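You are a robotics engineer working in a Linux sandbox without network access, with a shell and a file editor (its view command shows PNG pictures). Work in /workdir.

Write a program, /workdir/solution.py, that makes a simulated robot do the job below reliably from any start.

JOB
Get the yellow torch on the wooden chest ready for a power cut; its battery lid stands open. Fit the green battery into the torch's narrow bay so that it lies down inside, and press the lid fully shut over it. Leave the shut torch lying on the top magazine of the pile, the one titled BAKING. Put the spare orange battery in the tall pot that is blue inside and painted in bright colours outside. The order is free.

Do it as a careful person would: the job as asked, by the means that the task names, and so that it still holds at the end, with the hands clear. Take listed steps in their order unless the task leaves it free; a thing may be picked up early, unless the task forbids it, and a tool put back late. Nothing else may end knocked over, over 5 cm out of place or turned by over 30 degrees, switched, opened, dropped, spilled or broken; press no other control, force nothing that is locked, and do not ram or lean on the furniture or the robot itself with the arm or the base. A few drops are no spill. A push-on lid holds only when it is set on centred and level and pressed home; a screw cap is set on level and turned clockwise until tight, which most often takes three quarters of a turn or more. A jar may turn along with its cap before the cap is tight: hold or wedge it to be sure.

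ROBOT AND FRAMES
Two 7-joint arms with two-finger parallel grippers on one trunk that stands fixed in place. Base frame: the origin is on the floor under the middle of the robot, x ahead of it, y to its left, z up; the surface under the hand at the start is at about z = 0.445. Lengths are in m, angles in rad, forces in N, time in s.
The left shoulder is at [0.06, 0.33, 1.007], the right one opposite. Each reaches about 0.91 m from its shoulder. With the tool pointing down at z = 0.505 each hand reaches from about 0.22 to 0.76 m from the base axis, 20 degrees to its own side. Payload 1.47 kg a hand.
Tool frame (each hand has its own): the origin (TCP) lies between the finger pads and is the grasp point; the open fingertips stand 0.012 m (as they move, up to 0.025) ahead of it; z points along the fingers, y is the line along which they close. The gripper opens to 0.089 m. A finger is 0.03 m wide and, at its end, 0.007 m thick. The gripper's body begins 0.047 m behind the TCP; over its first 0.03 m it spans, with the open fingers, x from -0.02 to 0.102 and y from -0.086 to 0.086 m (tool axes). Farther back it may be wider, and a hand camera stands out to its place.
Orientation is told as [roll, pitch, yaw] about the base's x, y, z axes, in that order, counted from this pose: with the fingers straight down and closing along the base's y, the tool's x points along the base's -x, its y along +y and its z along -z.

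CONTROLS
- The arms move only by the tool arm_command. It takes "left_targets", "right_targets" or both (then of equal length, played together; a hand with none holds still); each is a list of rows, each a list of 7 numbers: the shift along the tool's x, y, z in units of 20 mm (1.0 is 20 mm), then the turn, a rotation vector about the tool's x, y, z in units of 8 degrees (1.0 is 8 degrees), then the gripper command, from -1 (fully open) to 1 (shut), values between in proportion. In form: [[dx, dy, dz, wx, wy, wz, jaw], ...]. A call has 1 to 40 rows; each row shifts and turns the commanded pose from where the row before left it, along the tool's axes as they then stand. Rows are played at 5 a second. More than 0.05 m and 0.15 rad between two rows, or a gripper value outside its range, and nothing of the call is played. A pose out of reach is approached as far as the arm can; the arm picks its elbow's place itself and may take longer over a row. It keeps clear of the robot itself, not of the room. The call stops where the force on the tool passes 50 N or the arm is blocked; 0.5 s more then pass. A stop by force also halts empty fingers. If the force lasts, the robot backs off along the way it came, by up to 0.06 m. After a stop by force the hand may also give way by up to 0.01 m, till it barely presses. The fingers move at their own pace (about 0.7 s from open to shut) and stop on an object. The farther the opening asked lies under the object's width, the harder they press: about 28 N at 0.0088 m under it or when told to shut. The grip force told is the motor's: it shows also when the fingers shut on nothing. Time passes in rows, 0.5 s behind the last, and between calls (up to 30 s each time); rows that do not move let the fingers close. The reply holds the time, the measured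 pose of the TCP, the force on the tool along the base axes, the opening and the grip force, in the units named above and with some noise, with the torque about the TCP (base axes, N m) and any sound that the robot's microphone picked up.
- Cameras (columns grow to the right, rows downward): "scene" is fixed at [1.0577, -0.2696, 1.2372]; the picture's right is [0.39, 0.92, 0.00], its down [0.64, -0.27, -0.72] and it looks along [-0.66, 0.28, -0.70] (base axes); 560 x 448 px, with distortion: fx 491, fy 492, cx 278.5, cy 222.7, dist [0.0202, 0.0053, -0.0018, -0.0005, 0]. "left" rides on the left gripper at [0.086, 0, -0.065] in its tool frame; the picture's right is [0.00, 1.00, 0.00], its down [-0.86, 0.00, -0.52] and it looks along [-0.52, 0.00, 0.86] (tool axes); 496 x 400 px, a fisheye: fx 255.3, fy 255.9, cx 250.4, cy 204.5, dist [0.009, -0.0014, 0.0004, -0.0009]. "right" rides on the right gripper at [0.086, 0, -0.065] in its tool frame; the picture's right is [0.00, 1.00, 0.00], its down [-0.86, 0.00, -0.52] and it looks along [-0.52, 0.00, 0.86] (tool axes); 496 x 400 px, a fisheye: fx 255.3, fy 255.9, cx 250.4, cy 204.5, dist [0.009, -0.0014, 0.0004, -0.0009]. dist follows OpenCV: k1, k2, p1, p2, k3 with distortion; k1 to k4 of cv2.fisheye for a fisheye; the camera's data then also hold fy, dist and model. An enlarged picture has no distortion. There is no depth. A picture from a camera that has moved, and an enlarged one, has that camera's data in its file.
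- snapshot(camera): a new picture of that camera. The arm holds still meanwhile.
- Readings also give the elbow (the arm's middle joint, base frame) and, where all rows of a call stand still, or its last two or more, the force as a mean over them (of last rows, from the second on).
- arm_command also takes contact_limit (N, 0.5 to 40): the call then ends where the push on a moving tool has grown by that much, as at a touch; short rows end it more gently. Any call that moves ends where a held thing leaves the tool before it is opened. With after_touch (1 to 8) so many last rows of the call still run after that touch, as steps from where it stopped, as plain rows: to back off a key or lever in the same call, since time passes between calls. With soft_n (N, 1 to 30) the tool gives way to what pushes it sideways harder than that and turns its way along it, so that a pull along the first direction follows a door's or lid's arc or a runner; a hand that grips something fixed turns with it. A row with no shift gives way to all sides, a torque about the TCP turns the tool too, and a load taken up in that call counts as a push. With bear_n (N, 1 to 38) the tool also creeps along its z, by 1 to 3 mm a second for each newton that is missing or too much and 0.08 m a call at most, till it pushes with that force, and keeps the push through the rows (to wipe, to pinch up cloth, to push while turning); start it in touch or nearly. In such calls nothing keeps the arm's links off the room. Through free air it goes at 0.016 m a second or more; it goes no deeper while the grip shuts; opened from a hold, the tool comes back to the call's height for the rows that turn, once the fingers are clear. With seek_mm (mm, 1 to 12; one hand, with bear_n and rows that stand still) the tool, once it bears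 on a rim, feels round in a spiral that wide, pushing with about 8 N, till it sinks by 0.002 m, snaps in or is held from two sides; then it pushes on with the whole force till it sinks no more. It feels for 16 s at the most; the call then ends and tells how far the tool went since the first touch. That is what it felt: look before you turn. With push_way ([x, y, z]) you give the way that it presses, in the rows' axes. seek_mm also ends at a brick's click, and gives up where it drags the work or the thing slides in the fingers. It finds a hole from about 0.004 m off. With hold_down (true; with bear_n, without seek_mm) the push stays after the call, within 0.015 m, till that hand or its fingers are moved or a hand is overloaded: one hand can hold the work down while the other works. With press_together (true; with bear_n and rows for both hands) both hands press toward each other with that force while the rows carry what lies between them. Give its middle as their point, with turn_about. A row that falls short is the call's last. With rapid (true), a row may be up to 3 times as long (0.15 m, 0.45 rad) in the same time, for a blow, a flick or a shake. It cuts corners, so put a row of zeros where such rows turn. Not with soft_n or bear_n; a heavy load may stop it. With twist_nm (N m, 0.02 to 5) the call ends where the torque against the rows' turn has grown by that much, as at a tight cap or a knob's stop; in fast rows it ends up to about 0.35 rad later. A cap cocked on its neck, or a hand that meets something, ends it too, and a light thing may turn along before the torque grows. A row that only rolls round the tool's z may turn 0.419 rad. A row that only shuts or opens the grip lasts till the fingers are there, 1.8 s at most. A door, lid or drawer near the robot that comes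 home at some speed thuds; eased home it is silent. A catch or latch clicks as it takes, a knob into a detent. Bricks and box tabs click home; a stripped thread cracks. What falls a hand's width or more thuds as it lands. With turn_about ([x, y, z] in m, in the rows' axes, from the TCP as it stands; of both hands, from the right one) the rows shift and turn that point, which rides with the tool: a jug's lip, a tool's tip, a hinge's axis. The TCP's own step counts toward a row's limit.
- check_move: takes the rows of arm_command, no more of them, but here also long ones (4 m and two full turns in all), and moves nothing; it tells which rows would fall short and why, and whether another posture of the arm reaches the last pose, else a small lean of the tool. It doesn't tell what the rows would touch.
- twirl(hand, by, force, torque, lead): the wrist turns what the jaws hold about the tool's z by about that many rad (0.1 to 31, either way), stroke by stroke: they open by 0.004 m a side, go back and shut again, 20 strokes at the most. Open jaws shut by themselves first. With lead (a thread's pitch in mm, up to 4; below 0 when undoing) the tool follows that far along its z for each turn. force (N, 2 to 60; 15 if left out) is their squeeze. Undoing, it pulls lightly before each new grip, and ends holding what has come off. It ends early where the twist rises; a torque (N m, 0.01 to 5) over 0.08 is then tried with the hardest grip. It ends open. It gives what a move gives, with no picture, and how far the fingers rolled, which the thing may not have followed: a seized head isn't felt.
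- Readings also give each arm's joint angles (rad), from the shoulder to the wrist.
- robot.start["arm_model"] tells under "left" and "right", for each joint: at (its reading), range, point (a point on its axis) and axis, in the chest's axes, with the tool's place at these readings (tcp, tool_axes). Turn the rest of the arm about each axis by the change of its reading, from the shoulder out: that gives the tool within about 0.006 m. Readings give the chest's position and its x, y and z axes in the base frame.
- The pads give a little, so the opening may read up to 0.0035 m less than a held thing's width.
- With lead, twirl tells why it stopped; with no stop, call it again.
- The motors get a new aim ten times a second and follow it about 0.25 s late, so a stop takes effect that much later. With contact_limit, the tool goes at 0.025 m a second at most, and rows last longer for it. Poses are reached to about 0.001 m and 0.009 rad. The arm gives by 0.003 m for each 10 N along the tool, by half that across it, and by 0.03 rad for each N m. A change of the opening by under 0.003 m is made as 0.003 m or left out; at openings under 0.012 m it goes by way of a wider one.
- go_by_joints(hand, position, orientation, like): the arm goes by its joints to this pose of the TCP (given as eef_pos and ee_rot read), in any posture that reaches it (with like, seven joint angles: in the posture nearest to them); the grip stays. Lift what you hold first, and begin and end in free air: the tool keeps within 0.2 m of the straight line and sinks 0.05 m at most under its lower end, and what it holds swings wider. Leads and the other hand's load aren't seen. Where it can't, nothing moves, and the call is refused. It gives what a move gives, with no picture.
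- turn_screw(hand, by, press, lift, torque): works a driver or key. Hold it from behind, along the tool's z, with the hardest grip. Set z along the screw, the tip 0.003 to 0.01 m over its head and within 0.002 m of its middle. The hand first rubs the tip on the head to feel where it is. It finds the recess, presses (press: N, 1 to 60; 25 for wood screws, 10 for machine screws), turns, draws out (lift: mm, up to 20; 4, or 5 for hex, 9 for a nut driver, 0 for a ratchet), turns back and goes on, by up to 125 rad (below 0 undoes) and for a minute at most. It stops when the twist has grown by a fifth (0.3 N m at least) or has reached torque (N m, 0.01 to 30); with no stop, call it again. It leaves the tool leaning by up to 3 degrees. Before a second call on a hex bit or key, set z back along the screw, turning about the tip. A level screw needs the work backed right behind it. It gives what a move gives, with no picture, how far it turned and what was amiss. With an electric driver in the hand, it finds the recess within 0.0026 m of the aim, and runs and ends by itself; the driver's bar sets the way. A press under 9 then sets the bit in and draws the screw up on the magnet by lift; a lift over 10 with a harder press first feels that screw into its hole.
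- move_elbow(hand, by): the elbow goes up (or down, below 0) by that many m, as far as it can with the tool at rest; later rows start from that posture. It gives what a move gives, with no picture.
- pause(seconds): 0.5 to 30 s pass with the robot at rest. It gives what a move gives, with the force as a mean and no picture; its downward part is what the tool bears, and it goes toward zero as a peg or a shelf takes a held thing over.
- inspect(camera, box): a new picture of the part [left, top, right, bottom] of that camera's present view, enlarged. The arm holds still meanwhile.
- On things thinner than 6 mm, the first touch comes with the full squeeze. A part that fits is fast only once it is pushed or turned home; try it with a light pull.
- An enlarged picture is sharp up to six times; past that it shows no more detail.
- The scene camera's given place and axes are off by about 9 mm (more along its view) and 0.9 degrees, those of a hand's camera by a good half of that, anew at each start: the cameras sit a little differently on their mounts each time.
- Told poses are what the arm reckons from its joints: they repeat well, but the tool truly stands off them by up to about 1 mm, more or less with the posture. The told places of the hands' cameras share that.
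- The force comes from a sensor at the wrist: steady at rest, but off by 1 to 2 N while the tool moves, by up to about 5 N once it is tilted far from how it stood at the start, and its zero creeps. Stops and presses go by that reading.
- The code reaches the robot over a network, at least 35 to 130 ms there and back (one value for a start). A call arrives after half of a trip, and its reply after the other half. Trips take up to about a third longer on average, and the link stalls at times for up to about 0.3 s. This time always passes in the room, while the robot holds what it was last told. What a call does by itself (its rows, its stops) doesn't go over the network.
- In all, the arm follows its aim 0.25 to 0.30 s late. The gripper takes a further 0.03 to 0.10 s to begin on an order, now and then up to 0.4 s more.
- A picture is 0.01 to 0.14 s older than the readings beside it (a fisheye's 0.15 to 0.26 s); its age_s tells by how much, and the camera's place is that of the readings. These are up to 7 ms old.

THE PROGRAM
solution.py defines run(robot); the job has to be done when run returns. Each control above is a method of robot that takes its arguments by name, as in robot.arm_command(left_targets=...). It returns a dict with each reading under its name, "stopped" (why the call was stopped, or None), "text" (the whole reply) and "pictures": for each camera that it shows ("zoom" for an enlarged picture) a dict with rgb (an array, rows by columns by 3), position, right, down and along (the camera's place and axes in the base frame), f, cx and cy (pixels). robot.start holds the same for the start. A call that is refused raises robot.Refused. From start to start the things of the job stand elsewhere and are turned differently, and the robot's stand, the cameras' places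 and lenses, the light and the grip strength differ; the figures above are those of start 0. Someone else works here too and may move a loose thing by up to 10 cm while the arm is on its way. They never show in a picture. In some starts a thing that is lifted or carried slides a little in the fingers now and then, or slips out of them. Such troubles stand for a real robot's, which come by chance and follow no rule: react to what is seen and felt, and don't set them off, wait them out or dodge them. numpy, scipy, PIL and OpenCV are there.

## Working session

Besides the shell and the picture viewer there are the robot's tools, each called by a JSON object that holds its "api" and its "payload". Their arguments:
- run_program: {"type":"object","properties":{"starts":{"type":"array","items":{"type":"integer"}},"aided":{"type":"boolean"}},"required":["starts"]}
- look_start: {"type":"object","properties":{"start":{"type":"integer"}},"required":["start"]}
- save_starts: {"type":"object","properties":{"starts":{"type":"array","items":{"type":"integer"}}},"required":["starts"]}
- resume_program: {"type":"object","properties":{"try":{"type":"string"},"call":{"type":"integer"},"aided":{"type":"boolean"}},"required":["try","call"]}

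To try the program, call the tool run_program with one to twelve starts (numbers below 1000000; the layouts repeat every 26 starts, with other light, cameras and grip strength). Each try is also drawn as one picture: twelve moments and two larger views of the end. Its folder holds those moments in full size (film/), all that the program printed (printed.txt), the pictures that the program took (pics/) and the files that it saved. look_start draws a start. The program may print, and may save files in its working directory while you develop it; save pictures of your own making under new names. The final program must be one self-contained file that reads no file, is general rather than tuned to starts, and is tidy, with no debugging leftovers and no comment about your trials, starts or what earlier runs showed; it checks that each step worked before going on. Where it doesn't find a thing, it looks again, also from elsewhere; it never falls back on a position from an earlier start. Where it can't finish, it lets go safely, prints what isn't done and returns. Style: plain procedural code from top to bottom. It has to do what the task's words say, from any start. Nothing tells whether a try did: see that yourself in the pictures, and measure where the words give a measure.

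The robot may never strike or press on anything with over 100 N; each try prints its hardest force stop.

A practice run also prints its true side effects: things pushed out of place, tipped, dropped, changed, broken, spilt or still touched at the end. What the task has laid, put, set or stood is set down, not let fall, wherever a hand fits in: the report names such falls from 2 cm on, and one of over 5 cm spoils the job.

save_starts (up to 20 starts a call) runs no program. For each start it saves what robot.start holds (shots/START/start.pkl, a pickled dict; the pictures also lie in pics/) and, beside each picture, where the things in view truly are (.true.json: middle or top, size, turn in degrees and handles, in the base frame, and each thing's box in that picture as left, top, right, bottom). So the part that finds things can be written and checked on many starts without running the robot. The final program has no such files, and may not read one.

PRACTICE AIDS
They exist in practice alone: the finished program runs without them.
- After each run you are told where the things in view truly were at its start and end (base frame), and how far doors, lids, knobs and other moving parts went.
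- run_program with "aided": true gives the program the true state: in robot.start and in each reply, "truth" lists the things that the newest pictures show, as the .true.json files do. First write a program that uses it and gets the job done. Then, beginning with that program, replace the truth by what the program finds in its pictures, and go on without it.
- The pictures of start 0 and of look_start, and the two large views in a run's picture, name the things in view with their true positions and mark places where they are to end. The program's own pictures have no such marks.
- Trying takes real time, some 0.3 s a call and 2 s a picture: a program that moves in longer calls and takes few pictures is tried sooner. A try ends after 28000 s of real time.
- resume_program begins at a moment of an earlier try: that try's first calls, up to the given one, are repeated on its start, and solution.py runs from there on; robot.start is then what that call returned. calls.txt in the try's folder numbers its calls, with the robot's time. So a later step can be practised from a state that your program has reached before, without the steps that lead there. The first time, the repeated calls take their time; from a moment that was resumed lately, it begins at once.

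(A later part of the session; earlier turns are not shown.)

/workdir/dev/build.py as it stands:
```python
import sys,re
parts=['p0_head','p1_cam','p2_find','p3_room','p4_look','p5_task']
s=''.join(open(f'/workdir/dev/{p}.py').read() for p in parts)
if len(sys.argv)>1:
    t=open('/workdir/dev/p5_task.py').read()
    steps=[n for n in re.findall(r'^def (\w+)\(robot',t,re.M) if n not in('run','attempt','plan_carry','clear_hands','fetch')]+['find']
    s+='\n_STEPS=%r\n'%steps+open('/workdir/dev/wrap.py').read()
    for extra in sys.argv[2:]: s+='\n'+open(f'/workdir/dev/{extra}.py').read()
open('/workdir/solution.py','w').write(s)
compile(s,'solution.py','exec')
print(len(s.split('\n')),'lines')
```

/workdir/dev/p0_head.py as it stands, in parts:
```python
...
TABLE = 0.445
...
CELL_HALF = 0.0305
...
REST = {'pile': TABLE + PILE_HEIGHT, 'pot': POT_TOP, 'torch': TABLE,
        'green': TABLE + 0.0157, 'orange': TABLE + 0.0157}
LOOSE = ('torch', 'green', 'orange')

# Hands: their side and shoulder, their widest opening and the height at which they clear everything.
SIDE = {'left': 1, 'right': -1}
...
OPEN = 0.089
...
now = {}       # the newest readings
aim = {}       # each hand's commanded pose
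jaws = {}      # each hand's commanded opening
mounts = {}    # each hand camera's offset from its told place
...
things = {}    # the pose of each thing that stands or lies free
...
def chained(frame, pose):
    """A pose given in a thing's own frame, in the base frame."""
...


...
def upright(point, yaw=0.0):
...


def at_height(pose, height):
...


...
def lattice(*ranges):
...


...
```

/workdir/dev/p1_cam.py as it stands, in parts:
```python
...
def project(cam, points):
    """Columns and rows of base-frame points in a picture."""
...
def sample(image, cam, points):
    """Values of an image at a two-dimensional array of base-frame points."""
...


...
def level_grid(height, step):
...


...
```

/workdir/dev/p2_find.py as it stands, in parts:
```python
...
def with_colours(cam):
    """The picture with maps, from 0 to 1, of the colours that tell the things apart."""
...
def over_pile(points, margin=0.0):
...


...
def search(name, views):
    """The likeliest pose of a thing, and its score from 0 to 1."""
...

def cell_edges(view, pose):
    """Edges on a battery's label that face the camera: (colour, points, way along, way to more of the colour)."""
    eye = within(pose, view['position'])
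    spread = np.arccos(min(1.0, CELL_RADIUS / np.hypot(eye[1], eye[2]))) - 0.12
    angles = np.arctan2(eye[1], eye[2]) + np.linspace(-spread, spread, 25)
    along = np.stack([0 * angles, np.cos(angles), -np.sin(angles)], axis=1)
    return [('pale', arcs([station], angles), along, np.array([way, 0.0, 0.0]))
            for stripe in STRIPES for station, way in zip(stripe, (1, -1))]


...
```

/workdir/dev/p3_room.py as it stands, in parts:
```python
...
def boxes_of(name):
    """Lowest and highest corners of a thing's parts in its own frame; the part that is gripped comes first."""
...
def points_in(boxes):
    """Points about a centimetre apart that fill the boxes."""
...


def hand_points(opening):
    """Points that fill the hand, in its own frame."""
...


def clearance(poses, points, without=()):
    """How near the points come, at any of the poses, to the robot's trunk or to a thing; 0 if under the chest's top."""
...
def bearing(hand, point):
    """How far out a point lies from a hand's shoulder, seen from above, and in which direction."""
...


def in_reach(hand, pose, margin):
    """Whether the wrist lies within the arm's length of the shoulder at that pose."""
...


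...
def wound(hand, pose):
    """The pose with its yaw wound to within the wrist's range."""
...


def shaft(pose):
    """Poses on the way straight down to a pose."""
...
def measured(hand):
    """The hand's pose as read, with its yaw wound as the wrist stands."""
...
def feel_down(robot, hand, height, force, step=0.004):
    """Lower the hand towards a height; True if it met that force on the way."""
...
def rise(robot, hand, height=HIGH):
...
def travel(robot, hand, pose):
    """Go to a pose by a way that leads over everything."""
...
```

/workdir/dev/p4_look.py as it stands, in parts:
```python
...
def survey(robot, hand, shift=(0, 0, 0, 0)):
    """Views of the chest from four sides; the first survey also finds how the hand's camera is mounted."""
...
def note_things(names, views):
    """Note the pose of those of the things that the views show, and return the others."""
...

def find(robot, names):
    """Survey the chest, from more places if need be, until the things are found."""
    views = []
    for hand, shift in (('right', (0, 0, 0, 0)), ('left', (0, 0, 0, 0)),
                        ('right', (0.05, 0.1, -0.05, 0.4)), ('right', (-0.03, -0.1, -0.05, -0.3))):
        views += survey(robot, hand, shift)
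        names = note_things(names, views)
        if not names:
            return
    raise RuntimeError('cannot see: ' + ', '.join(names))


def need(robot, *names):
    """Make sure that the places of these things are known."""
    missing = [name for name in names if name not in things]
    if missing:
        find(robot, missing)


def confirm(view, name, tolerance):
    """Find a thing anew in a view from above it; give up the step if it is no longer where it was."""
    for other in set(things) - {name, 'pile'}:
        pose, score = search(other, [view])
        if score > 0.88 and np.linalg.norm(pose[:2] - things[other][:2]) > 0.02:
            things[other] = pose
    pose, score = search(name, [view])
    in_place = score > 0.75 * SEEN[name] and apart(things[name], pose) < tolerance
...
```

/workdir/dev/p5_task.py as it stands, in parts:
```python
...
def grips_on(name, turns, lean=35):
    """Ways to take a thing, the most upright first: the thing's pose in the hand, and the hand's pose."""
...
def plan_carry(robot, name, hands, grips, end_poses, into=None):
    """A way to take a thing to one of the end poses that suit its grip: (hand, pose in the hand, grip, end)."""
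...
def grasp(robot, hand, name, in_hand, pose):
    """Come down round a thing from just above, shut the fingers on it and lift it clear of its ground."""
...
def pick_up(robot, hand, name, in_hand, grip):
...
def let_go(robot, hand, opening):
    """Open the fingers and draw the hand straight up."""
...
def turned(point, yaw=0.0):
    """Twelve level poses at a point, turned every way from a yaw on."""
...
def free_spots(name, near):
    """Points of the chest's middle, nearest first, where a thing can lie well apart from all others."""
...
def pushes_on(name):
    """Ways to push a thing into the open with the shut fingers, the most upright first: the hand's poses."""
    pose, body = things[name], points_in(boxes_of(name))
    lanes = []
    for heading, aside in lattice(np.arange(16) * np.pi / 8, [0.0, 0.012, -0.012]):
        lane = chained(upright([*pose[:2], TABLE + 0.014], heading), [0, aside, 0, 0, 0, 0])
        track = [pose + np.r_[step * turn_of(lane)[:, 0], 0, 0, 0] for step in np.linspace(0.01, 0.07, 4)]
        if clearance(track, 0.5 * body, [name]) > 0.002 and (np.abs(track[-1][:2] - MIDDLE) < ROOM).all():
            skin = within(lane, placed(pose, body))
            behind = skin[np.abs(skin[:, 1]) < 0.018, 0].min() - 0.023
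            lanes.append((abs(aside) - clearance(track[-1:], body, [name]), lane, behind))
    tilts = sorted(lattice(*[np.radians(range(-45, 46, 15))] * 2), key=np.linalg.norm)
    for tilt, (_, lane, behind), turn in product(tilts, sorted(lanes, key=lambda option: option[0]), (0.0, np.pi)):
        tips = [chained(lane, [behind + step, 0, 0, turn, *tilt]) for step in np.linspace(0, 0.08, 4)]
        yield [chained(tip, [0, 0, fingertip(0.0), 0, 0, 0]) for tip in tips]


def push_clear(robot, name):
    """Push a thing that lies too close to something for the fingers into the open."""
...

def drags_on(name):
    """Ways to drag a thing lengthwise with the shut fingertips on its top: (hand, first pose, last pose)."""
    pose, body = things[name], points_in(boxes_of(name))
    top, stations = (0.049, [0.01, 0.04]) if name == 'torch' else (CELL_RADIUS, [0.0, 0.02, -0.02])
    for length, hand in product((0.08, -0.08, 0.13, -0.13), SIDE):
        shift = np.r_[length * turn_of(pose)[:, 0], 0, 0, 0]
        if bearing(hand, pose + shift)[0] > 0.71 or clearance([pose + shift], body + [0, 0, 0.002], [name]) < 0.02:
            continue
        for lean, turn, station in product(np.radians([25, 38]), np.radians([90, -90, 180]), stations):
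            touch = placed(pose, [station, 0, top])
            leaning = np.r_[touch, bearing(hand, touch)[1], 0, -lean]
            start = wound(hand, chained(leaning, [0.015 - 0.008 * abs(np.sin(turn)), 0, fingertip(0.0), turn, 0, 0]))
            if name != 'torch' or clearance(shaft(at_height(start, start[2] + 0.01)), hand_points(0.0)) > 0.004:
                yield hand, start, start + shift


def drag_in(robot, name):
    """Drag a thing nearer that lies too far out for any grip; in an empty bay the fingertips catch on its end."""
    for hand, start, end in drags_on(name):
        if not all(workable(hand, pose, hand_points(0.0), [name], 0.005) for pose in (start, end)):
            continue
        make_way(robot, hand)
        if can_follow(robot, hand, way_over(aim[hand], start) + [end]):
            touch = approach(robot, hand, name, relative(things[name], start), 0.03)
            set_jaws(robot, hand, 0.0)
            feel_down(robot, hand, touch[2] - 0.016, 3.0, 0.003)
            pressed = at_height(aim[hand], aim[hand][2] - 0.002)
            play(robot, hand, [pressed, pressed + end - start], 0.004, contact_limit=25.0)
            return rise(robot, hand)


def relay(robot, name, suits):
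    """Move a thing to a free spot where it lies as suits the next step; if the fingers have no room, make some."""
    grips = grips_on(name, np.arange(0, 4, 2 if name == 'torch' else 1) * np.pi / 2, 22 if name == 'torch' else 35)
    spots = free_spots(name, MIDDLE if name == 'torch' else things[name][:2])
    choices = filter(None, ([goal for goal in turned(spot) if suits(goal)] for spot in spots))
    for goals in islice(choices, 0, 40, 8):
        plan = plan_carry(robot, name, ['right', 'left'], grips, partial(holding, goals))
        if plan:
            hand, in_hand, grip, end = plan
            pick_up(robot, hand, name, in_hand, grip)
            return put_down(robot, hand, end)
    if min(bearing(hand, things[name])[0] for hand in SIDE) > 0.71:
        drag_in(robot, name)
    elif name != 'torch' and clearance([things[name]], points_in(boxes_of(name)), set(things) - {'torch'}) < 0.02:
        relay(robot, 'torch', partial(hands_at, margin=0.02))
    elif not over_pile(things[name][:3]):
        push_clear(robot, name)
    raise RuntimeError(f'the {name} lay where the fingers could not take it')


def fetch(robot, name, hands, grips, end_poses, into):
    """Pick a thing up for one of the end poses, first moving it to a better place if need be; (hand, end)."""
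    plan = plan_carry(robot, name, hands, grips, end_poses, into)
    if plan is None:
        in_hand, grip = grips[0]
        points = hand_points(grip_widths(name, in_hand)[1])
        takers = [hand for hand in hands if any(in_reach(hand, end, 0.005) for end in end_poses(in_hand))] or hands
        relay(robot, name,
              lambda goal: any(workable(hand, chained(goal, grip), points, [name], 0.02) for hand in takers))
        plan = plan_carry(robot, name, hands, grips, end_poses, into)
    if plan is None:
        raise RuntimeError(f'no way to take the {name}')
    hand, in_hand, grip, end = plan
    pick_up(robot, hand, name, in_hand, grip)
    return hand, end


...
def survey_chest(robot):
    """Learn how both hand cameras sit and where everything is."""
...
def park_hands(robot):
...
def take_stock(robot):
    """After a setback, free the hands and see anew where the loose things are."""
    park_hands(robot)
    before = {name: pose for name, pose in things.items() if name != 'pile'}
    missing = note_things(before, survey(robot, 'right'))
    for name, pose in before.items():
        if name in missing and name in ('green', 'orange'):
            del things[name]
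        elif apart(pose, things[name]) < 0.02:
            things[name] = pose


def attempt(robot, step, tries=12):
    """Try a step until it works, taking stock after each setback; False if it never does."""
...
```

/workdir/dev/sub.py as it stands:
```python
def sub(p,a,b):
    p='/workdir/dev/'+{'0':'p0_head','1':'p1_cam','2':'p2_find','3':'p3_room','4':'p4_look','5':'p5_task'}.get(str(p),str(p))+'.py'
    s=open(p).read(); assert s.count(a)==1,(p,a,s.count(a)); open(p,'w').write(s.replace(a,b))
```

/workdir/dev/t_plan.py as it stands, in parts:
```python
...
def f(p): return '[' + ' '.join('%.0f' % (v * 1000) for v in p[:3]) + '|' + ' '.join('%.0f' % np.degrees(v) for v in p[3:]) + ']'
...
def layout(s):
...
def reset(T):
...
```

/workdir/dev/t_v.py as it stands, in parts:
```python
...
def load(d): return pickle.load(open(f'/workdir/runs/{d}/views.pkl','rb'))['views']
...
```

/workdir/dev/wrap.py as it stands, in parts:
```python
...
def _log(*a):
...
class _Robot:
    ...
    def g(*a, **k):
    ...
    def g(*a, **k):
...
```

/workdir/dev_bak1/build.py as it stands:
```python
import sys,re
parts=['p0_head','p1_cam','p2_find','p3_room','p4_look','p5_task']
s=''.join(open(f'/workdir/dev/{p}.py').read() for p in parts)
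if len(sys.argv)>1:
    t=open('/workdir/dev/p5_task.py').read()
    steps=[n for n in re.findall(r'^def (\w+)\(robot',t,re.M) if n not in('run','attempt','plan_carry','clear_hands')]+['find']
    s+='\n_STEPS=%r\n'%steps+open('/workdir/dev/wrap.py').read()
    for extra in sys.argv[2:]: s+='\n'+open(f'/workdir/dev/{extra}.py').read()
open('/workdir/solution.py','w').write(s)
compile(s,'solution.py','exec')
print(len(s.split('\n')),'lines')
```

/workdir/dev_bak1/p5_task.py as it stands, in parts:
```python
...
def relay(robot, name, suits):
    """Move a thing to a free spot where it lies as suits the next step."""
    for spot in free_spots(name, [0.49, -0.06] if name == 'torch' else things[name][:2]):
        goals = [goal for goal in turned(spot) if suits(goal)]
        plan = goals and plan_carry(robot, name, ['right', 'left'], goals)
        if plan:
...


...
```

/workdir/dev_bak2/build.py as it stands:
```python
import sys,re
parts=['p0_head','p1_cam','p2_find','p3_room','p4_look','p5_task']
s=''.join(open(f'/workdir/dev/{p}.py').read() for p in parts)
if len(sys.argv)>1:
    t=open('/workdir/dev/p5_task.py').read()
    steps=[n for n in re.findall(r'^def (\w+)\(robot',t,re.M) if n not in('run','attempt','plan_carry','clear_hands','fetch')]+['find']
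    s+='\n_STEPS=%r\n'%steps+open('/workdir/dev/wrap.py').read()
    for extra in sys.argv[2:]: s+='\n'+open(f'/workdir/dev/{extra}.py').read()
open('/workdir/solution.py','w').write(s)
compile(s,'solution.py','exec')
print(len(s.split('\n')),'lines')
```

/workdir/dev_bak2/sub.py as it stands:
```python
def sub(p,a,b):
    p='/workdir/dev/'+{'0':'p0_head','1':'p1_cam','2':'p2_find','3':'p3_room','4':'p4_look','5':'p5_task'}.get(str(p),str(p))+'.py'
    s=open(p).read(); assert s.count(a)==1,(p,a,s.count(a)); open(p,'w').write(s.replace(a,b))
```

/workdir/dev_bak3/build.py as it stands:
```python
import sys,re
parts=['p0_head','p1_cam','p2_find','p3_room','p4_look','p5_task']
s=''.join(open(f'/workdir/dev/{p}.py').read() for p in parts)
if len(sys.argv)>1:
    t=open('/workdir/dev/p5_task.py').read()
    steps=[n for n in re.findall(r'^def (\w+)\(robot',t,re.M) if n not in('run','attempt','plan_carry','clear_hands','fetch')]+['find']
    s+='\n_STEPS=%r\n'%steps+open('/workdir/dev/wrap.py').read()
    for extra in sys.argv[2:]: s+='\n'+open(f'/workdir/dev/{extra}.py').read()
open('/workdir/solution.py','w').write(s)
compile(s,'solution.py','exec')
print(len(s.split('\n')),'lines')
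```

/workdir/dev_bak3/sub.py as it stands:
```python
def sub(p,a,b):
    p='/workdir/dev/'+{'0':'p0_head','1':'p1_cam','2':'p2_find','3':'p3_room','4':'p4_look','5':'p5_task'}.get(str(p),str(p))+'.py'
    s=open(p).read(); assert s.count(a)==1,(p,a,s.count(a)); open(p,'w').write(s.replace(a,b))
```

```bash
cd /workdir && grep 'search green' runs/027_start52/log.txt | cut -c1-120 | sed -n '1,12p'; grep 'check:' runs/027_start52/log.txt | cut -c1-250 | head -5; cat > dev/t_d.py <<'EOF'
exec(open('/workdir/dev/t_plan.py').read().split("if __name__")[0])
import pickle
d=pickle.load(open('runs/027_start52/views.pkl','rb'))
v=[v for v in d['views'] if v['clock']>330][0]
reset(v['things']); print({k:f(p) for k,p in things.items()})
for hand,start,end in drags_on('green'):
    print(hand,f(start),f(end),[ (in_reach(hand,p,.005), round(clearance(shaft(p),hand_points(0.),['green']),3)) for p in (start,end)])
EOF
python dev/t_d.py | head -24
```

```text
 140.8   search green 4 0.86 [734.5 -18.9 460.7 | 314.1 0.0 0.0] err(-1.0 -5.3 -0.3 | 0.1) tilt 72 0.2s
 151.5   search green 1 0.82 [732.8 -16.7 460.7 | 303.3 0.0 0.0] err(-3.8 -5.0 -0.3 | -10.7) tilt 72 0.1s
 154.6   search green 1 0.83 [732.6 -17.5 460.7 | 304.2 0.0 0.0] err(-3.4 -5.7 -0.3 | -9.8) tilt 72 0.1s
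 196.3   search green 4 0.85 [734.3 -18.9 460.7 | 313.6 0.0 0.0] err(-1.2 -5.4 -0.3 | -0.4) tilt 72 0.2s
 207.7   search green 1 0.81 [734.7 -17.2 460.7 | 308.9 0.0 0.0] err(-2.2 -3.9 -0.3 | -5.1) tilt 72 0.1s
 210.3   search green 1 0.80 [733.9 -17.2 460.7 | 307.0 0.0 0.0] err(-2.7 -4.5 -0.3 | -7.0) tilt 72 0.1s
 252.3   search green 4 0.82 [736.0 -17.9 460.7 | 313.6 0.0 0.0] err(-0.7 -3.5 -0.3 | -0.4) tilt 72 0.2s
 262.1   search green 1 0.72 [736.3 -16.3 460.7 | 310.8 0.0 0.0] err(-1.6 -2.1 -0.3 | -3.2) tilt 72 0.1s
 293.7   search green 4 0.83 [736.3 -17.2 460.7 | 313.1 0.0 0.0] err(-1.0 -2.8 -0.3 | -0.9) tilt 72 0.2s
 303.3   search green 1 0.68 [736.9 -15.8 460.7 | 312.2 0.0 0.0] err(-1.6 -1.4 -0.3 | -1.8) tilt 72 0.1s
 333.4   search green 4 0.81 [735.5 -18.2 460.7 | 313.6 0.0 0.0] err(-0.9 -4.0 -0.3 | -0.4) tilt 72 0.2s
 343.1   search green 1 0.69 [736.6 -16.2 460.7 | 309.8 0.0 0.0] err(-1.5 -1.9 -0.3 | -4.2) tilt 72 0.1s
{'pile': '[518 293 482|3 0 0]', 'pot': '[459 -235 595|0 0 0]', 'torch': '[580 -6 445|-30 0 0]', 'green': '[735 -19 461|314 0 0]'}
left [731 -17 502|63 -25 -0] [675 40 502|63 -25 -0] [(np.False_, np.float64(0.0)), (np.True_, np.float64(0.004))]
left [745 -31 502|62 -25 -0] [689 26 502|62 -25 -0] [(np.False_, np.float64(0.0)), (np.True_, np.float64(0.0))]
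left [717 -3 502|63 -25 -0] [661 55 502|63 -25 -0] [(np.False_, np.float64(0.0)), (np.True_, np.float64(0.023))]
left [731 -17 502|243 25 0] [675 40 502|243 25 0] [(np.False_, np.float64(0.0)), (np.True_, np.float64(0.024))]
left [745 -31 502|242 25 0] [689 26 502|242 25 0] [(np.False_, np.float64(0.0)), (np.True_, np.float64(0.015))]
left [717 -3 502|243 25 0] [661 55 502|243 25 0] [(np.False_, np.float64(0.001)), (np.True_, np.float64(0.033))]
left [737 -20 506|153 0 25] [682 37 506|153 0 25] [(np.False_, np.float64(0.0)), (np.True_, np.float64(0.007))]
left [751 -35 506|152 0 25] [696 23 506|152 0 25] [(np.False_, np.float64(0.006)), (np.True_, np.float64(0.001))]
left [724 -6 506|153 0 25] [668 51 506|153 0 25] [(np.False_, np.float64(0.0)), (np.True_, np.float64(0.014))]
left [726 -15 501|63 -38 -0] [670 43 501|63 -38 -0] [(np.False_, np.float64(0.0)), (np.True_, np.float64(0.02))]
left [740 -29 501|62 -38 -0] [684 29 501|62 -38 -0] [(np.False_, np.float64(0.0)), (np.True_, np.float64(0.005))]
left [712 -0 501|63 -38 -0] [657 57 501|63 -38 -0] [(np.True_, np.float64(0.0)), (np.True_, np.float64(0.022))]
left [726 -15 501|243 38 0] [670 43 501|243 38 0] [(np.False_, np.float64(0.0)), (np.True_, np.float64(0.026))]
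left [740 -29 501|242 38 0] [684 29 501|242 38 0] [(np.False_, np.float64(0.0)), (np.True_, np.float64(0.018))]
left [712 -0 501|243 38 -0] [657 57 501|243 38 -0] [(np.True_, np.float64(0.002)), (np.True_, np.float64(0.028))]
left [732 -17 506|153 0 38] [676 40 506|153 0 38] [(np.False_, np.float64(0.0)), (np.True_, np.float64(0.007))]
left [746 -32 506|152 0 38] [690 26 506|152 0 38] [(np.False_, np.float64(0.0)), (np.True_, np.float64(0.0))]
left [718 -3 506|153 0 38] [662 54 506|153 0 38] [(np.True_, np.float64(0.0)), (np.True_, np.float64(0.023))]
left [731 -17 502|63 -25 -0] [641 76 502|63 -25 -0] [(np.False_, np.float64(0.0)), (np.True_, np.float64(0.022))]
left [745 -31 502|62 -25 -0] [655 62 502|62 -25 -0] [(np.False_, np.float64(0.0)), (np.True_, np.float64(0.031))]
left [717 -3 502|63 -25 -0] [627 91 502|63 -25 -0] [(np.False_, np.float64(0.0)), (np.True_, np.float64(0.022))]
left [731 -17 502|243 25 0] [641 76 502|243 25 0] [(np.False_, np.float64(0.0)), (np.True_, np.float64(0.045))]
left [745 -31 502|242 25 0] [655 62 502|242 25 0] [(np.False_, np.float64(0.0)), (np.True_, np.float64(0.039))]
```

```bash
cd /workdir && cat > /tmp/p.py <<'EOF'
import sys; sys.path.insert(0,'dev')
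from sub import sub
sub(5,'''    """Drag a thing nearer that lies too far out for any grip; in an empty bay the fingertips catch on its end."""''',
'''    """Drag a thing nearer, with the fingertips on its top or in its empty bay; False if there is no way to."""''')
sub(5,'''0.004, contact_limit=25.0)
            return rise(robot, hand)
''','''0.004, contact_limit=25.0)
            rise(robot, hand)
            return True
    return False


def make_takeable(robot, name):
    """Shift a thing that no grip can take where it lies, or else the torch that is in the way."""
    far_out = min(bearing(hand, things[name])[0] for hand in SIDE) > 0.71
    if far_out and drag_in(robot, name):
        return
    to_torch = clearance([things[name]], points_in(boxes_of(name)), set(things) - {'torch'})
    if name != 'torch' and to_torch < (0.12 if far_out else 0.02):
        relay(robot, 'torch', partial(hands_at, margin=0.02))
    elif not over_pile(things[name][:3]):
        push_clear(robot, name)
''')
s=open('dev/p5_task.py').read()
a=s.index("    if min(bearing(hand, things[name])[0] for hand in SIDE) > 0.71:\n        drag_in")
b=s.index("    raise RuntimeError(f'the {name} lay where")
open('dev/p5_task.py','w').write(s[:a]+"    make_takeable(robot, name)\n"+s[b:])
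sub(5,'''    """Move a thing to a free spot where it lies as suits the next step; if the fingers have no room, make some."""''','''    """Move a thing to a free spot where it lies as suits the next step."""''')
EOF
python /tmp/p.py; cat > dev/x_stand.py <<'EOF'
def _stand(robot,name,sign):
    grips=[g for g in grips_on(name,[0.0 if sign>0 else np.pi]) if g[1][5]<-0.6 and abs(g[1][4])<.1]
    def step(robot):
        spot=next(free_spots(name,things[name][:2]))
        goals=[np.r_[spot[:2],TABLE+CELL_HALF,a,0,sign*(np.pi/2-.001)] for a in np.arange(12)*np.pi/6]
        plan=plan_carry(robot,name,['right','left'],grips,partial(holding,goals))
        hand,in_hand,grip,end=plan
        pick_up(robot,hand,name,in_hand,grip)
        travel(robot,hand,at_height(end,end[2]+.02))
        feel_down(robot,hand,end[2]-.01,3.0,.002)
        let_go(robot,hand,.06); things[name]=upright(spot)
    attempt(robot,step,3)
def _run(robot):
    now.update(robot.start)
    for hand in SIDE: aim[hand], jaws[hand] = measured(hand), OPEN
    survey_chest(robot)
    _stand(robot,'green',1); _stand(robot,'orange',-1)
    park_hands(robot); _log('#### stood')
    survey(robot,'right'); survey(robot,'left')
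EOF
python dev/build.py dev x_stand
```

```text
1512 lines
```

{"api": "run_program", "payload": {"starts": [84], "aided": true}}

```text
start 84: the program crashed; ended at 79 s after 55 calls; force stops 0; side effects: none; picture: runs/028_start84/film.png
truly, at the start (base frame, m): rechargeable battery middle [0.541, -0.237, 0.461], turned 82.0 degrees; battery bay of the torch top [0.386, 0.003, 0.45], turned -121.0 degrees; battery lid of the torch middle [0.428, -0.022, 0.532], turned to 100.0 degrees (shut 0.0, open 100.0); torch middle [0.369, 0.013, 0.473], turned -121.0 degrees; magazine middle [0.477, 0.244, 0.479], turned 91.0 degrees; rechargeable battery middle [0.512, -0.102, 0.461], turned 23.0 degrees; painted pot middle [0.335, -0.163, 0.52], turned 121.0 degrees; magazine middle [0.477, 0.239, 0.471], turned 98.0 degrees; magazine middle [0.477, 0.237, 0.464], turned 90.0 degrees; magazine middle [0.477, 0.244, 0.456], turned 96.0 degrees; magazine middle [0.477, 0.24, 0.449], turned 94.0 degrees; chest lid middle [0.49, 0.19, 0.428], turned to -0.0 degrees (shut 0.0, open 98.0)
truly, at the end (base frame, m): rechargeable battery middle [0.539, -0.24, 0.475], turned 120.0 degrees; battery bay of the torch top [0.386, 0.003, 0.45], turned -121.0 degrees; battery lid of the torch middle [0.428, -0.022, 0.532], turned to 100.0 degrees (shut 0.0, open 100.0); torch middle [0.369, 0.013, 0.473], turned -121.0 degrees; magazine middle [0.477, 0.244, 0.479], turned 91.0 degrees; rechargeable battery middle [0.512, -0.102, 0.461], turned 23.0 degrees; painted pot middle [0.335, -0.163, 0.52], turned 121.0 degrees; tv remote mute key middle [0.444, 0.5, 0.466], slid to -0.0 (shut 0.0, open 0.002); tv remote channel up key middle [0.41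, 0.5, 0.466], slid to -0.0 (shut 0.0, open 0.002); disc player remote eject key middle [0.464, 0.59, 0.466], slid to -0.0 (shut 0.0, open 0.002); disc player remote stop key middle [0.43, 0.59, 0.466], slid to -0.0 (shut 0.0, open 0.002); tv remote middle [0.462, 0.5, 0.455], turned 90.0 degrees; disc player remote play key middle [0.394, 0.59, 0.466], slid to -0.0 (shut 0.0, open 0.002); tv remote power key middle [0.374, 0.5, 0.466], slid to -0.0 (shut 0.0, open 0.002); disc player remote middle [0.482, 0.59, 0.455], turned 90.0 degrees; torch switch middle [0.335, 0.033, 0.51], turned to -0.0 degrees (shut 0.0, open 50.0)
truly, parts that move: battery lid of the torch turns from 0 (shut) to 100 (open) degrees: 100 at the start, 100 to 100 on the way, 100 at the end; chest lid turns from 0 (shut) to 98 (open) degrees: -0 at the start, -0 to -0 on the way, -0 at the end; torch switch turns from 0 (shut) to 50 (open) degrees: -0 at the start, -0 to -0 on the way, -0 at the end; tv remote mute key slides from 0 (shut) to 2 (open) mm: -0 at the start, -0 to -0 on the way, -0 at the end; tv remote channel up key slides from 0 (shut) to 2 (open) mm: -0 at the start, -0 to -0 on the way, -0 at the end; disc player remote eject key slides from 0 (shut) to 2 (open) mm: -0 at the start, -0 to -0 on the way, -0 at the end; disc player remote stop key slides from 0 (shut) to 2 (open) mm: -0 at the start, -0 to -0 on the way, -0 at the end; disc player remote play key slides from 0 (shut) to 2 (open) mm: -0 at the start, -0 to -0 on the way, -0 at the end
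Traceback (most recent call last):
  File "solution.py", line 1490, in run
    try: _run(_Robot(robot))
         ~~~~^^^^^^^^^^^^^^^
  File "solution.py", line 1509, in _run
    _stand(robot,'green',1); _stand(robot,'orange',-1)
                             ~~~~~~^^^^^^^^^^^^^^^^^^^
  File "solution.py", line 1504, in _stand
    attempt(robot,step,3)
    ~~~~~~~^^^^^^^^^^^^^^
  File "solution.py", line 1385, in attempt
    step(robot)
    ~~~~^^^^^^^
  File "solution.py", line 1499, in step
    hand,in_hand,grip,end=plan
    ^^^^^^^^^^^^^^^^^^^^^
TypeError: cannot unpack non-iterable NoneType object
```

```bash
cd /workdir && python - <<'EOF'
import pickle
d=pickle.load(open('runs/028_start84/views.pkl','rb'))
v=d['views'][-1]
m={k:x.tolist() for k,x in d['mounts'].items()}; t={k:x.tolist() for k,x in v['things'].items()}
s=open('dev/x_stand.py').read()
s=s[:s.index('def _run')].replace("spot=next(free_spots(name,things[name][:2]))","spot=np.array([.56,-.06,REST[name]])").replace("g[1][5]<-0.6 and","g[1][5]<-0.38 and")
s+='''
def _run(robot):
    now.update(robot.pause(seconds=0.5))
    for hand in SIDE: aim[hand], jaws[hand] = measured(hand), OPEN
    mounts.update({k:np.array(v) for k,v in %r.items()})
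    things.update({k:np.array(v) for k,v in %r.items()})
    park_hands(robot)
    try: _stand(robot,'orange',-1)
    except TypeError: _stand(robot,'orange',1)
    park_hands(robot); _log('#### stood')
    survey(robot,'right'); survey(robot,'left'); park_hands(robot)
'''%(m,t)
open('dev/x_stand2.py','w').write(s)
EOF
tail -2 runs/028_start84/calls.txt; python dev/build.py dev x_stand2
```

```text
54 77.3 s arm_command
55 78.8 s arm_command
1516 lines
```

{"api": "resume_program", "payload": {"try": "028_start84", "call": 55, "aided": true}}

```text
start 84: the program ran to its end; ended at 170 s after 61 calls; force stops 0; side effects: none; picture: runs/029_start84/film.png
truly, at the start (base frame, m): rechargeable battery middle [0.541, -0.237, 0.461], turned 82.0 degrees; battery bay of the torch top [0.386, 0.003, 0.45], turned -121.0 degrees; battery lid of the torch middle [0.428, -0.022, 0.532], turned to 100.0 degrees (shut 0.0, open 100.0); torch middle [0.369, 0.013, 0.473], turned -121.0 degrees; magazine middle [0.477, 0.244, 0.479], turned 91.0 degrees; rechargeable battery middle [0.512, -0.102, 0.461], turned 23.0 degrees; painted pot middle [0.335, -0.163, 0.52], turned 121.0 degrees; magazine middle [0.477, 0.239, 0.471], turned 98.0 degrees; magazine middle [0.477, 0.237, 0.464], turned 90.0 degrees; magazine middle [0.477, 0.244, 0.456], turned 96.0 degrees; magazine middle [0.477, 0.24, 0.449], turned 94.0 degrees; chest lid middle [0.49, 0.19, 0.428], turned to -0.0 degrees (shut 0.0, open 98.0)
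truly, at the end (base frame, m): rechargeable battery middle [0.539, -0.24, 0.475], turned 120.0 degrees; battery bay of the torch top [0.386, 0.003, 0.45], turned -121.0 degrees; battery lid of the torch middle [0.428, -0.022, 0.532], turned to 100.0 degrees (shut 0.0, open 100.0); torch middle [0.369, 0.013, 0.473], turned -121.0 degrees; magazine middle [0.477, 0.244, 0.479], turned 91.0 degrees; rechargeable battery middle [0.559, -0.06, 0.475], turned 157.0 degrees; painted pot middle [0.335, -0.163, 0.52], turned 121.0 degrees; tv remote mute key middle [0.444, 0.5, 0.466], slid to -0.0 (shut 0.0, open 0.002); tv remote channel up key middle [0.41, 0.5, 0.466], slid to -0.0 (shut 0.0, open 0.002); disc player remote eject key middle [0.464, 0.59, 0.466], slid to -0.0 (shut 0.0, open 0.002); disc player remote stop key middle [0.43, 0.59, 0.466], slid to -0.0 (shut 0.0, open 0.002); tv remote middle [0.462, 0.5, 0.455], turned 90.0 degrees; disc player remote play key middle [0.394, 0.59, 0.466], slid to -0.0 (shut 0.0, open 0.002); tv remote power key middle [0.374, 0.5, 0.466], slid to -0.0 (shut 0.0, open 0.002); disc player remote middle [0.482, 0.59, 0.455], turned 90.0 degrees; magazine middle [0.477, 0.239, 0.471], turned 98.0 degrees
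truly, parts that move: battery lid of the torch turns from 0 (shut) to 100 (open) degrees: 100 at the start, 100 to 100 on the way, 100 at the end; chest lid turns from 0 (shut) to 98 (open) degrees: -0 at the start, -0 to -0 on the way, -0 at the end; torch switch turns from 0 (shut) to 50 (open) degrees: -0 at the start, -0 to -0 on the way, -0 at the end; tv remote mute key slides from 0 (shut) to 2 (open) mm: -0 at the start, -0 to -0 on the way, -0 at the end; tv remote channel up key slides from 0 (shut) to 2 (open) mm: -0 at the start, -0 to -0 on the way, -0 at the end; disc player remote eject key slides from 0 (shut) to 2 (open) mm: -0 at the start, -0 to -0 on the way, -0 at the end; disc player remote stop key slides from 0 (shut) to 2 (open) mm: -0 at the start, -0 to -0 on the way, -0 at the end; disc player remote play key slides from 0 (shut) to 2 (open) mm: -0 at the start, -0 to -0 on the way, -0 at the end
```

```bash
cd /workdir && python dev/build.py >/dev/null; cat > dev/t_st.py <<'EOF'
exec(open('/workdir/dev/t_plan.py').read().split("if __name__")[0])
import pickle
d=pickle.load(open('runs/029_start84/views.pkl','rb'))
V=[with_colours(v['cam']) for v in d['views'][-8:]]
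things.update(d['views'][-1]['things'])
tiles=[]
for name,xy in (('green',(.539,-.24)),('orange',(.559,-.06))):
    for vs in (V[:4],V[4:],V): p,s=search(name,vs); print(name,f(p),'%.2f'%s)
    row=[]
    for v in V:
        c,r=project(v,np.array([*xy,.475])); c,r=int(c),int(r)
        im=cv2.copyMakeBorder(v['rgb'],60,60,60,60,0)[max(r+30,0):r+90,max(c+30,0):c+90]
        row.append(cv2.resize(im,(150,150),interpolation=cv2.INTER_CUBIC) if im.size else np.zeros((150,150,3),np.uint8))
    tiles.append(np.hstack(row))
cv2.imwrite('dev/m1.png',np.vstack(tiles)[...,::-1])
EOF
python dev/t_st.py
```

```text
green [547 -242 461|320 0 0] 0.33
green [537 -266 461|345 0 0] 0.42
green [537 -266 461|345 0 0] 0.42
orange [720 -226 461|100 0 0] 0.45
orange [588 249 498|48 0 0] 0.52
orange [729 -74 461|95 0 0] 0.55
```

View /workdir/dev/m1.png

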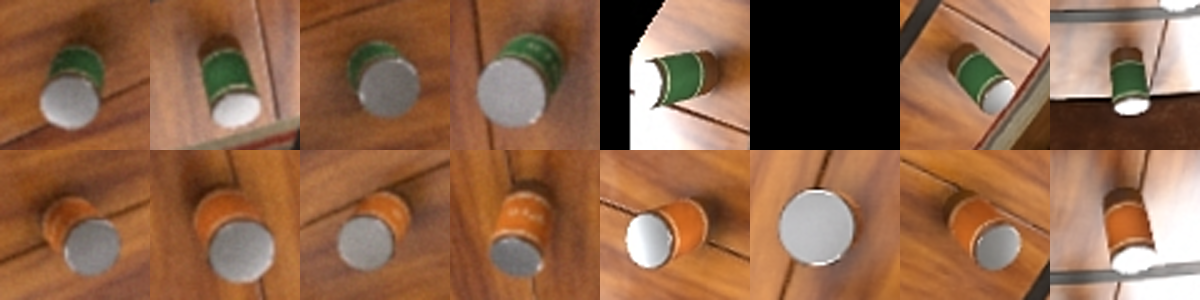

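```bash
cd /workdir && cat > dev/t_st2.py <<'EOF'
exec(open('/workdir/dev/t_plan.py').read().split("if __name__")[0])
import pickle,glob
def rnd(views):
    grid = level_grid(TABLE + 2 * CELL_HALF, 0.004)
    faces = [sample(view['stacks']['silver'], view, grid)[..., 0] for view in views]
    r = np.sort([cv2.blur(face, (5, 5)) - cv2.blur(face, (15, 15)) for face in faces], axis=0)[-4:].mean(axis=0)
    out=[]
    for k in range(3):
        i,j=np.unravel_index(r.argmax(),r.shape); out.append('%.2f@%.3f,%.3f'%(r[i,j],*grid[i,j,:2])); cv2.circle(r,(int(j),int(i)),8,0,-1)
    return out
d=pickle.load(open('runs/029_start84/views.pkl','rb'))
V=[with_colours(v['cam']) for v in d['views'][-8:]]
print(rnd(V),rnd(V[:4]),rnd(V+V))
for p in sorted(glob.glob('runs/02[45]*/views.pkl')):
    d=pickle.load(open(p,'rb'))
    V=[with_colours(v['cam']) for v in d['views'][:8]]
    print(p[5:16],rnd(V)[:2],rnd(V+V)[0])
EOF
python dev/t_st2.py
```

```text
['0.76@0.560,-0.060', '0.62@0.536,-0.240', '0.45@0.444,0.328'] ['0.75@0.560,-0.064', '0.59@0.544,-0.240', '0.34@0.800,-0.032'] ['0.76@0.560,-0.064', '0.72@0.540,-0.244', '0.58@0.508,0.328']
024_start54 ['0.42@0.400,0.288', '0.41@0.728,-0.204'] 0.57@0.404,0.284
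024_start55 ['0.38@0.644,0.212', '0.38@0.776,-0.016'] 0.59@0.248,-0.344
024_start58 ['0.43@0.440,0.328', '0.42@0.792,-0.032'] 0.58@0.440,0.324
024_start59 ['0.48@0.496,0.384', '0.42@0.412,0.216'] 0.61@0.496,0.384
024_start61 ['0.48@0.412,0.280', '0.43@0.572,0.212'] 0.60@0.572,0.240
024_start62 ['0.51@0.652,0.212', '0.46@0.656,0.180'] 0.64@0.652,0.184
025_start52 ['0.44@0.480,0.376', '0.41@0.640,0.220'] 0.59@0.636,0.332
025_start53 ['0.40@0.284,0.140', '0.40@0.560,0.388'] 0.64@0.560,0.392
025_start56 ['0.44@0.732,-0.188', '0.43@0.644,0.208'] 0.55@0.484,0.372
025_start57 ['0.42@0.664,0.208', '0.41@0.276,0.116'] 0.63@0.580,0.256
025_start64 ['0.42@0.448,0.436', '0.38@0.736,-0.028'] 0.62@0.604,0.392
025_start80 ['0.45@0.564,0.216', '0.40@0.560,0.184'] 0.58@0.560,0.244
```

```bash
cd /workdir && cat > /tmp/p.py <<'EOF'
import sys; sys.path.insert(0,'dev')
from sub import sub
sub(4,'''def find(robot, names):
    """Survey the chest, from more places if need be, until the things are found."""
    views = []
    for hand, shift in (('right', (0, 0, 0, 0)), ('left', (0, 0, 0, 0)),
                        ('right', (0.05, 0.1, -0.05, 0.4)), ('right', (-0.03, -0.1, -0.05, -0.3))):
        views += survey(robot, hand, shift)
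        names = note_things(names, views)
        if not names:
            return
    raise RuntimeError('cannot see: ' + ', '.join(names))


def need(robot, *names):
    """Make sure that the places of these things are known."""
    missing = [name for name in names if name not in things]
    if missing:
        find(robot, missing)
''','''def need(robot, *names):
    """Survey the chest, from more and more places, until the places of these things are known."""
    missing = [name for name in names if name not in things]
    views = []
    for hand, shift in (('right', (0, 0, 0, 0)), ('left', (0, 0, 0, 0)),
                        ('right', (0.05, 0.1, -0.05, 0.4)), ('right', (-0.03, -0.1, -0.05, -0.3))):
        if missing:
            views += survey(robot, hand, shift)
            missing = note_things(missing, views)
    if missing and missing[-1] in BATTERIES:
        tip_over(robot, missing[-1], views)
    if missing:
        raise RuntimeError('cannot see: ' + ', '.join(missing))
''')
sub(0,"LOOSE = ('torch', 'green', 'orange')\n","BATTERIES = ('green', 'orange')\nLOOSE = ('torch', *BATTERIES)\n")
sub(5,"name in ('green', 'orange')","name in BATTERIES")
sub(2,'''def cell_edges(view, pose):''','''def standing_battery(views):
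    """The pose of a battery that stands on end, from its round bright face; None if the views show none."""
    grid = level_grid(TABLE + 2 * CELL_HALF, 0.004)
    faces = [sample(view['stacks']['silver'], view, grid)[..., 0] for view in views]
    roundness = np.sort([cv2.blur(face, (5, 5)) - cv2.blur(face, (15, 15)) for face in faces], axis=0)[-5:].mean(axis=0)
    roundness[over_pile(grid, 0.01)] = 0
    spot = grid.reshape(-1, 3)[roundness.argmax()]
    return np.r_[spot[:2], TABLE + CELL_HALF, 0, 0, np.pi / 2] if roundness.max() > 0.55 else None


def cell_edges(view, pose):''')
sub(5,'''    lanes = []
    for heading, aside in lattice(np.arange(16) * np.pi / 8, [0.0, 0.012, -0.012]):
        lane = chained(upright([*pose[:2], TABLE + 0.014], heading), [0, aside, 0, 0, 0, 0])
''','''    height = TABLE + (0.045 if abs(pose[5]) > 1.0 else 0.014)
    lanes = []
    for heading, aside in lattice(np.arange(16) * np.pi / 8, [0.0, 0.012, -0.012]):
        lane = chained(upright([*pose[:2], height], heading), [0, aside, 0, 0, 0, 0])
''')
sub(5,'''def drags_on(name):''','''def tip_over(robot, name, views):
    """If a battery that is missed has come to stand on end, push it over so that it lies again."""
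    pose = standing_battery(views)
    if pose is not None:
        things[name] = pose
        try:
            push_clear(robot, name)
        finally:
            del things[name]


def drags_on(name):''')
s=open('dev/build.py').read().replace("+['find']","+['need']"); open('dev/build.py','w').write(s)
s=open('dev/x_stand2.py').read()
s=s[s.index('def _run'):s.index('    park_hands')]+'''    things.pop('green',None); things.pop('orange',None)
    for step in (pot_orange,fit_green): attempt(robot,step,5)
'''
open('dev/x_stand3.py','w').write(s)
EOF
python /tmp/p.py; tail -1 runs/029_start84/calls.txt; python dev/build.py dev x_stand3
```

```text
116 169.7 s go_by_joints
1519 lines
```

{"api": "resume_program", "payload": {"try": "029_start84", "call": 116, "aided": true}}

```text
start 84: the program ran to its end; ended at 1621 s after 960 calls; force stops 0; side effects: none; picture: runs/030_start84/film.png
truly, at the start (base frame, m): rechargeable battery middle [0.541, -0.237, 0.461], turned 82.0 degrees; battery bay of the torch top [0.386, 0.003, 0.45], turned -121.0 degrees; battery lid of the torch middle [0.428, -0.022, 0.532], turned to 100.0 degrees (shut 0.0, open 100.0); torch middle [0.369, 0.013, 0.473], turned -121.0 degrees; magazine middle [0.477, 0.244, 0.479], turned 91.0 degrees; rechargeable battery middle [0.512, -0.102, 0.461], turned 23.0 degrees; painted pot middle [0.335, -0.163, 0.52], turned 121.0 degrees; magazine middle [0.477, 0.239, 0.471], turned 98.0 degrees; magazine middle [0.477, 0.237, 0.464], turned 90.0 degrees; magazine middle [0.477, 0.244, 0.456], turned 96.0 degrees; magazine middle [0.477, 0.24, 0.449], turned 94.0 degrees; chest lid middle [0.49, 0.19, 0.428], turned to -0.0 degrees (shut 0.0, open 98.0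)
truly, at the end (base frame, m): rechargeable battery middle [0.666, -0.294, 0.475], turned 104.0 degrees; battery bay of the torch top [0.386, 0.003, 0.45], turned -121.0 degrees; battery lid of the torch middle [0.428, -0.022, 0.532], turned to 100.0 degrees (shut 0.0, open 100.0); torch middle [0.369, 0.013, 0.473], turned -121.0 degrees; magazine middle [0.477, 0.244, 0.479], turned 91.0 degrees; rechargeable battery middle [0.702, -0.258, 0.475], turned -158.0 degrees; painted pot middle [0.335, -0.163, 0.52], turned 121.0 degrees; tv remote mute key middle [0.444, 0.5, 0.466], slid to -0.0 (shut 0.0, open 0.002); tv remote channel up key middle [0.41, 0.5, 0.466], slid to -0.0 (shut 0.0, open 0.002); disc player remote eject key middle [0.464, 0.59, 0.466], slid to -0.0 (shut 0.0, open 0.002); disc player remote stop key middle [0.43, 0.59, 0.466], slid to -0.0 (shut 0.0, open 0.002); tv remote middle [0.462, 0.5, 0.455], turned 90.0 degrees; disc player remote play key middle [0.394, 0.59, 0.466], slid to -0.0 (shut 0.0, open 0.002); tv remote power key middle [0.374, 0.5, 0.466], slid to -0.0 (shut 0.0, open 0.002); disc player remote middle [0.482, 0.59, 0.455], turned 90.0 degrees; magazine middle [0.477, 0.239, 0.471], turned 98.0 degrees
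truly, parts that move: battery lid of the torch turns from 0 (shut) to 100 (open) degrees: 100 at the start, 100 to 100 on the way, 100 at the end; chest lid turns from 0 (shut) to 98 (open) degrees: -0 at the start, -0 to -0 on the way, -0 at the end; tv remote mute key slides from 0 (shut) to 2 (open) mm: -0 at the start, -0 to -0 on the way, -0 at the end; tv remote channel up key slides from 0 (shut) to 2 (open) mm: -0 at the start, -0 to -0 on the way, -0 at the end; disc player remote eject key slides from 0 (shut) to 2 (open) mm: -0 at the start, -0 to -0 on the way, -0 at the end; disc player remote stop key slides from 0 (shut) to 2 (open) mm: -0 at the start, -0 to -0 on the way, -0 at the end; disc player remote play key slides from 0 (shut) to 2 (open) mm: -0 at the start, -0 to -0 on the way, -0 at the end; tv remote power key slides from 0 (shut) to 2 (open) mm: -0 at the start, -0 to -0 on the way, -0 at the end
pot_orange: cannot see: orange
pot_orange: cannot see: orange
pot_orange: cannot see: orange
pot_orange: cannot see: orange
pot_orange: cannot see: orange
fit_green: cannot see: green
fit_green: cannot see: green
fit_green: cannot see: green
fit_green: cannot see: green
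fit_green: cannot see: green
```

```bash
cd /workdir && cat > /tmp/p.py <<'EOF'
import sys; sys.path.insert(0,'dev')
from sub import sub
sub(5,'''    height = TABLE + (0.045 if abs(pose[5]) > 1.0 else 0.014)
    lanes = []''','''    lanes = []''')
sub(5,"upright([*pose[:2], height], heading)","upright([*pose[:2], TABLE + 0.014], heading)")
s=open('dev/p5_task.py').read()
a=s.index('def tip_over'); b=s.index('def drags_on')
s=s[:a]+s[b:]
new='''def lay_down(robot, name, standing):
    """Take a battery that stands on end with a leaning hand, and lean the other way to lay it on the chest."""
    grips = [(in_hand, grip) for in_hand, grip in grips_on(name, [0.0]) if grip[5] < -0.5]
    goals = [goal for spot in islice(free_spots(name, standing[:2]), 0, 30, 10) for goal in turned(spot)]
    for yaw in np.radians([180, 135, 225, 90, 270, 45, 315, 0]):
        things[name] = standing + [0, 0, 0, yaw, 0, 0]
        plan = plan_carry(robot, name, ['right', 'left'], grips, partial(holding, goals))
        pose = things.pop(name)
        if plan:
            hand, in_hand, grip, end = plan
            start = wound(hand, chained(pose, grip))
            rise(robot, hand)
            jaws[hand] = 0.065
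            travel(robot, hand, at_height(start, start[2] + 0.06))
            grasp(robot, hand, name, in_hand, start)
            return put_down(robot, hand, end)


'''
s=s.replace('def fetch(robot',new+'def fetch(robot')
open('dev/p5_task.py','w').write(s)
sub(4,'''    if missing and missing[-1] in BATTERIES:
        tip_over(robot, missing[-1], views)
    if missing:
        raise RuntimeError('cannot see: ' + ', '.join(missing))
''','''    for name in set(missing) & set(BATTERIES):
        standing = standing_battery(views)
        if standing is not None:
            lay_down(robot, name, standing)
            raise RuntimeError('a battery stood on end')
    if missing:
        raise RuntimeError('cannot see: ' + ', '.join(missing))
''')
s=open('dev/x_stand3.py').read().replace("for step in (pot_orange,fit_green): attempt(robot,step,5)","attempt(robot,pot_orange,2) and attempt(robot,fit_green,2)")
open('dev/x_stand3.py','w').write(s)
EOF
python /tmp/p.py; python dev/build.py dev x_stand3; cat > dev/t_st3.py <<'EOF'
exec(open('/workdir/dev/t_plan.py').read().split("if __name__")[0])
rng=np.random.default_rng(0)
for n in ('rise','travel','grasp'): globals()[n]=lambda *a:None
put_down=lambda r,h,e: (h,e)
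res=[];t=time.time()
for i in range(39):
    T=layout(i%13); p=T.pop('green'); T.pop('orange'); reset(T)
    r=lay_down(None,'green',np.r_[p[:2],TABLE+CELL_HALF,0,0,np.pi/2]); res.append(r is not None)
    if i==12: break
print(res,time.time()-t)
EOF
python dev/t_st3.py
```

```text
1528 lines
[True, True, True, True, True, True, True, True, True, True, True, True, True] 1.3366546630859375
```

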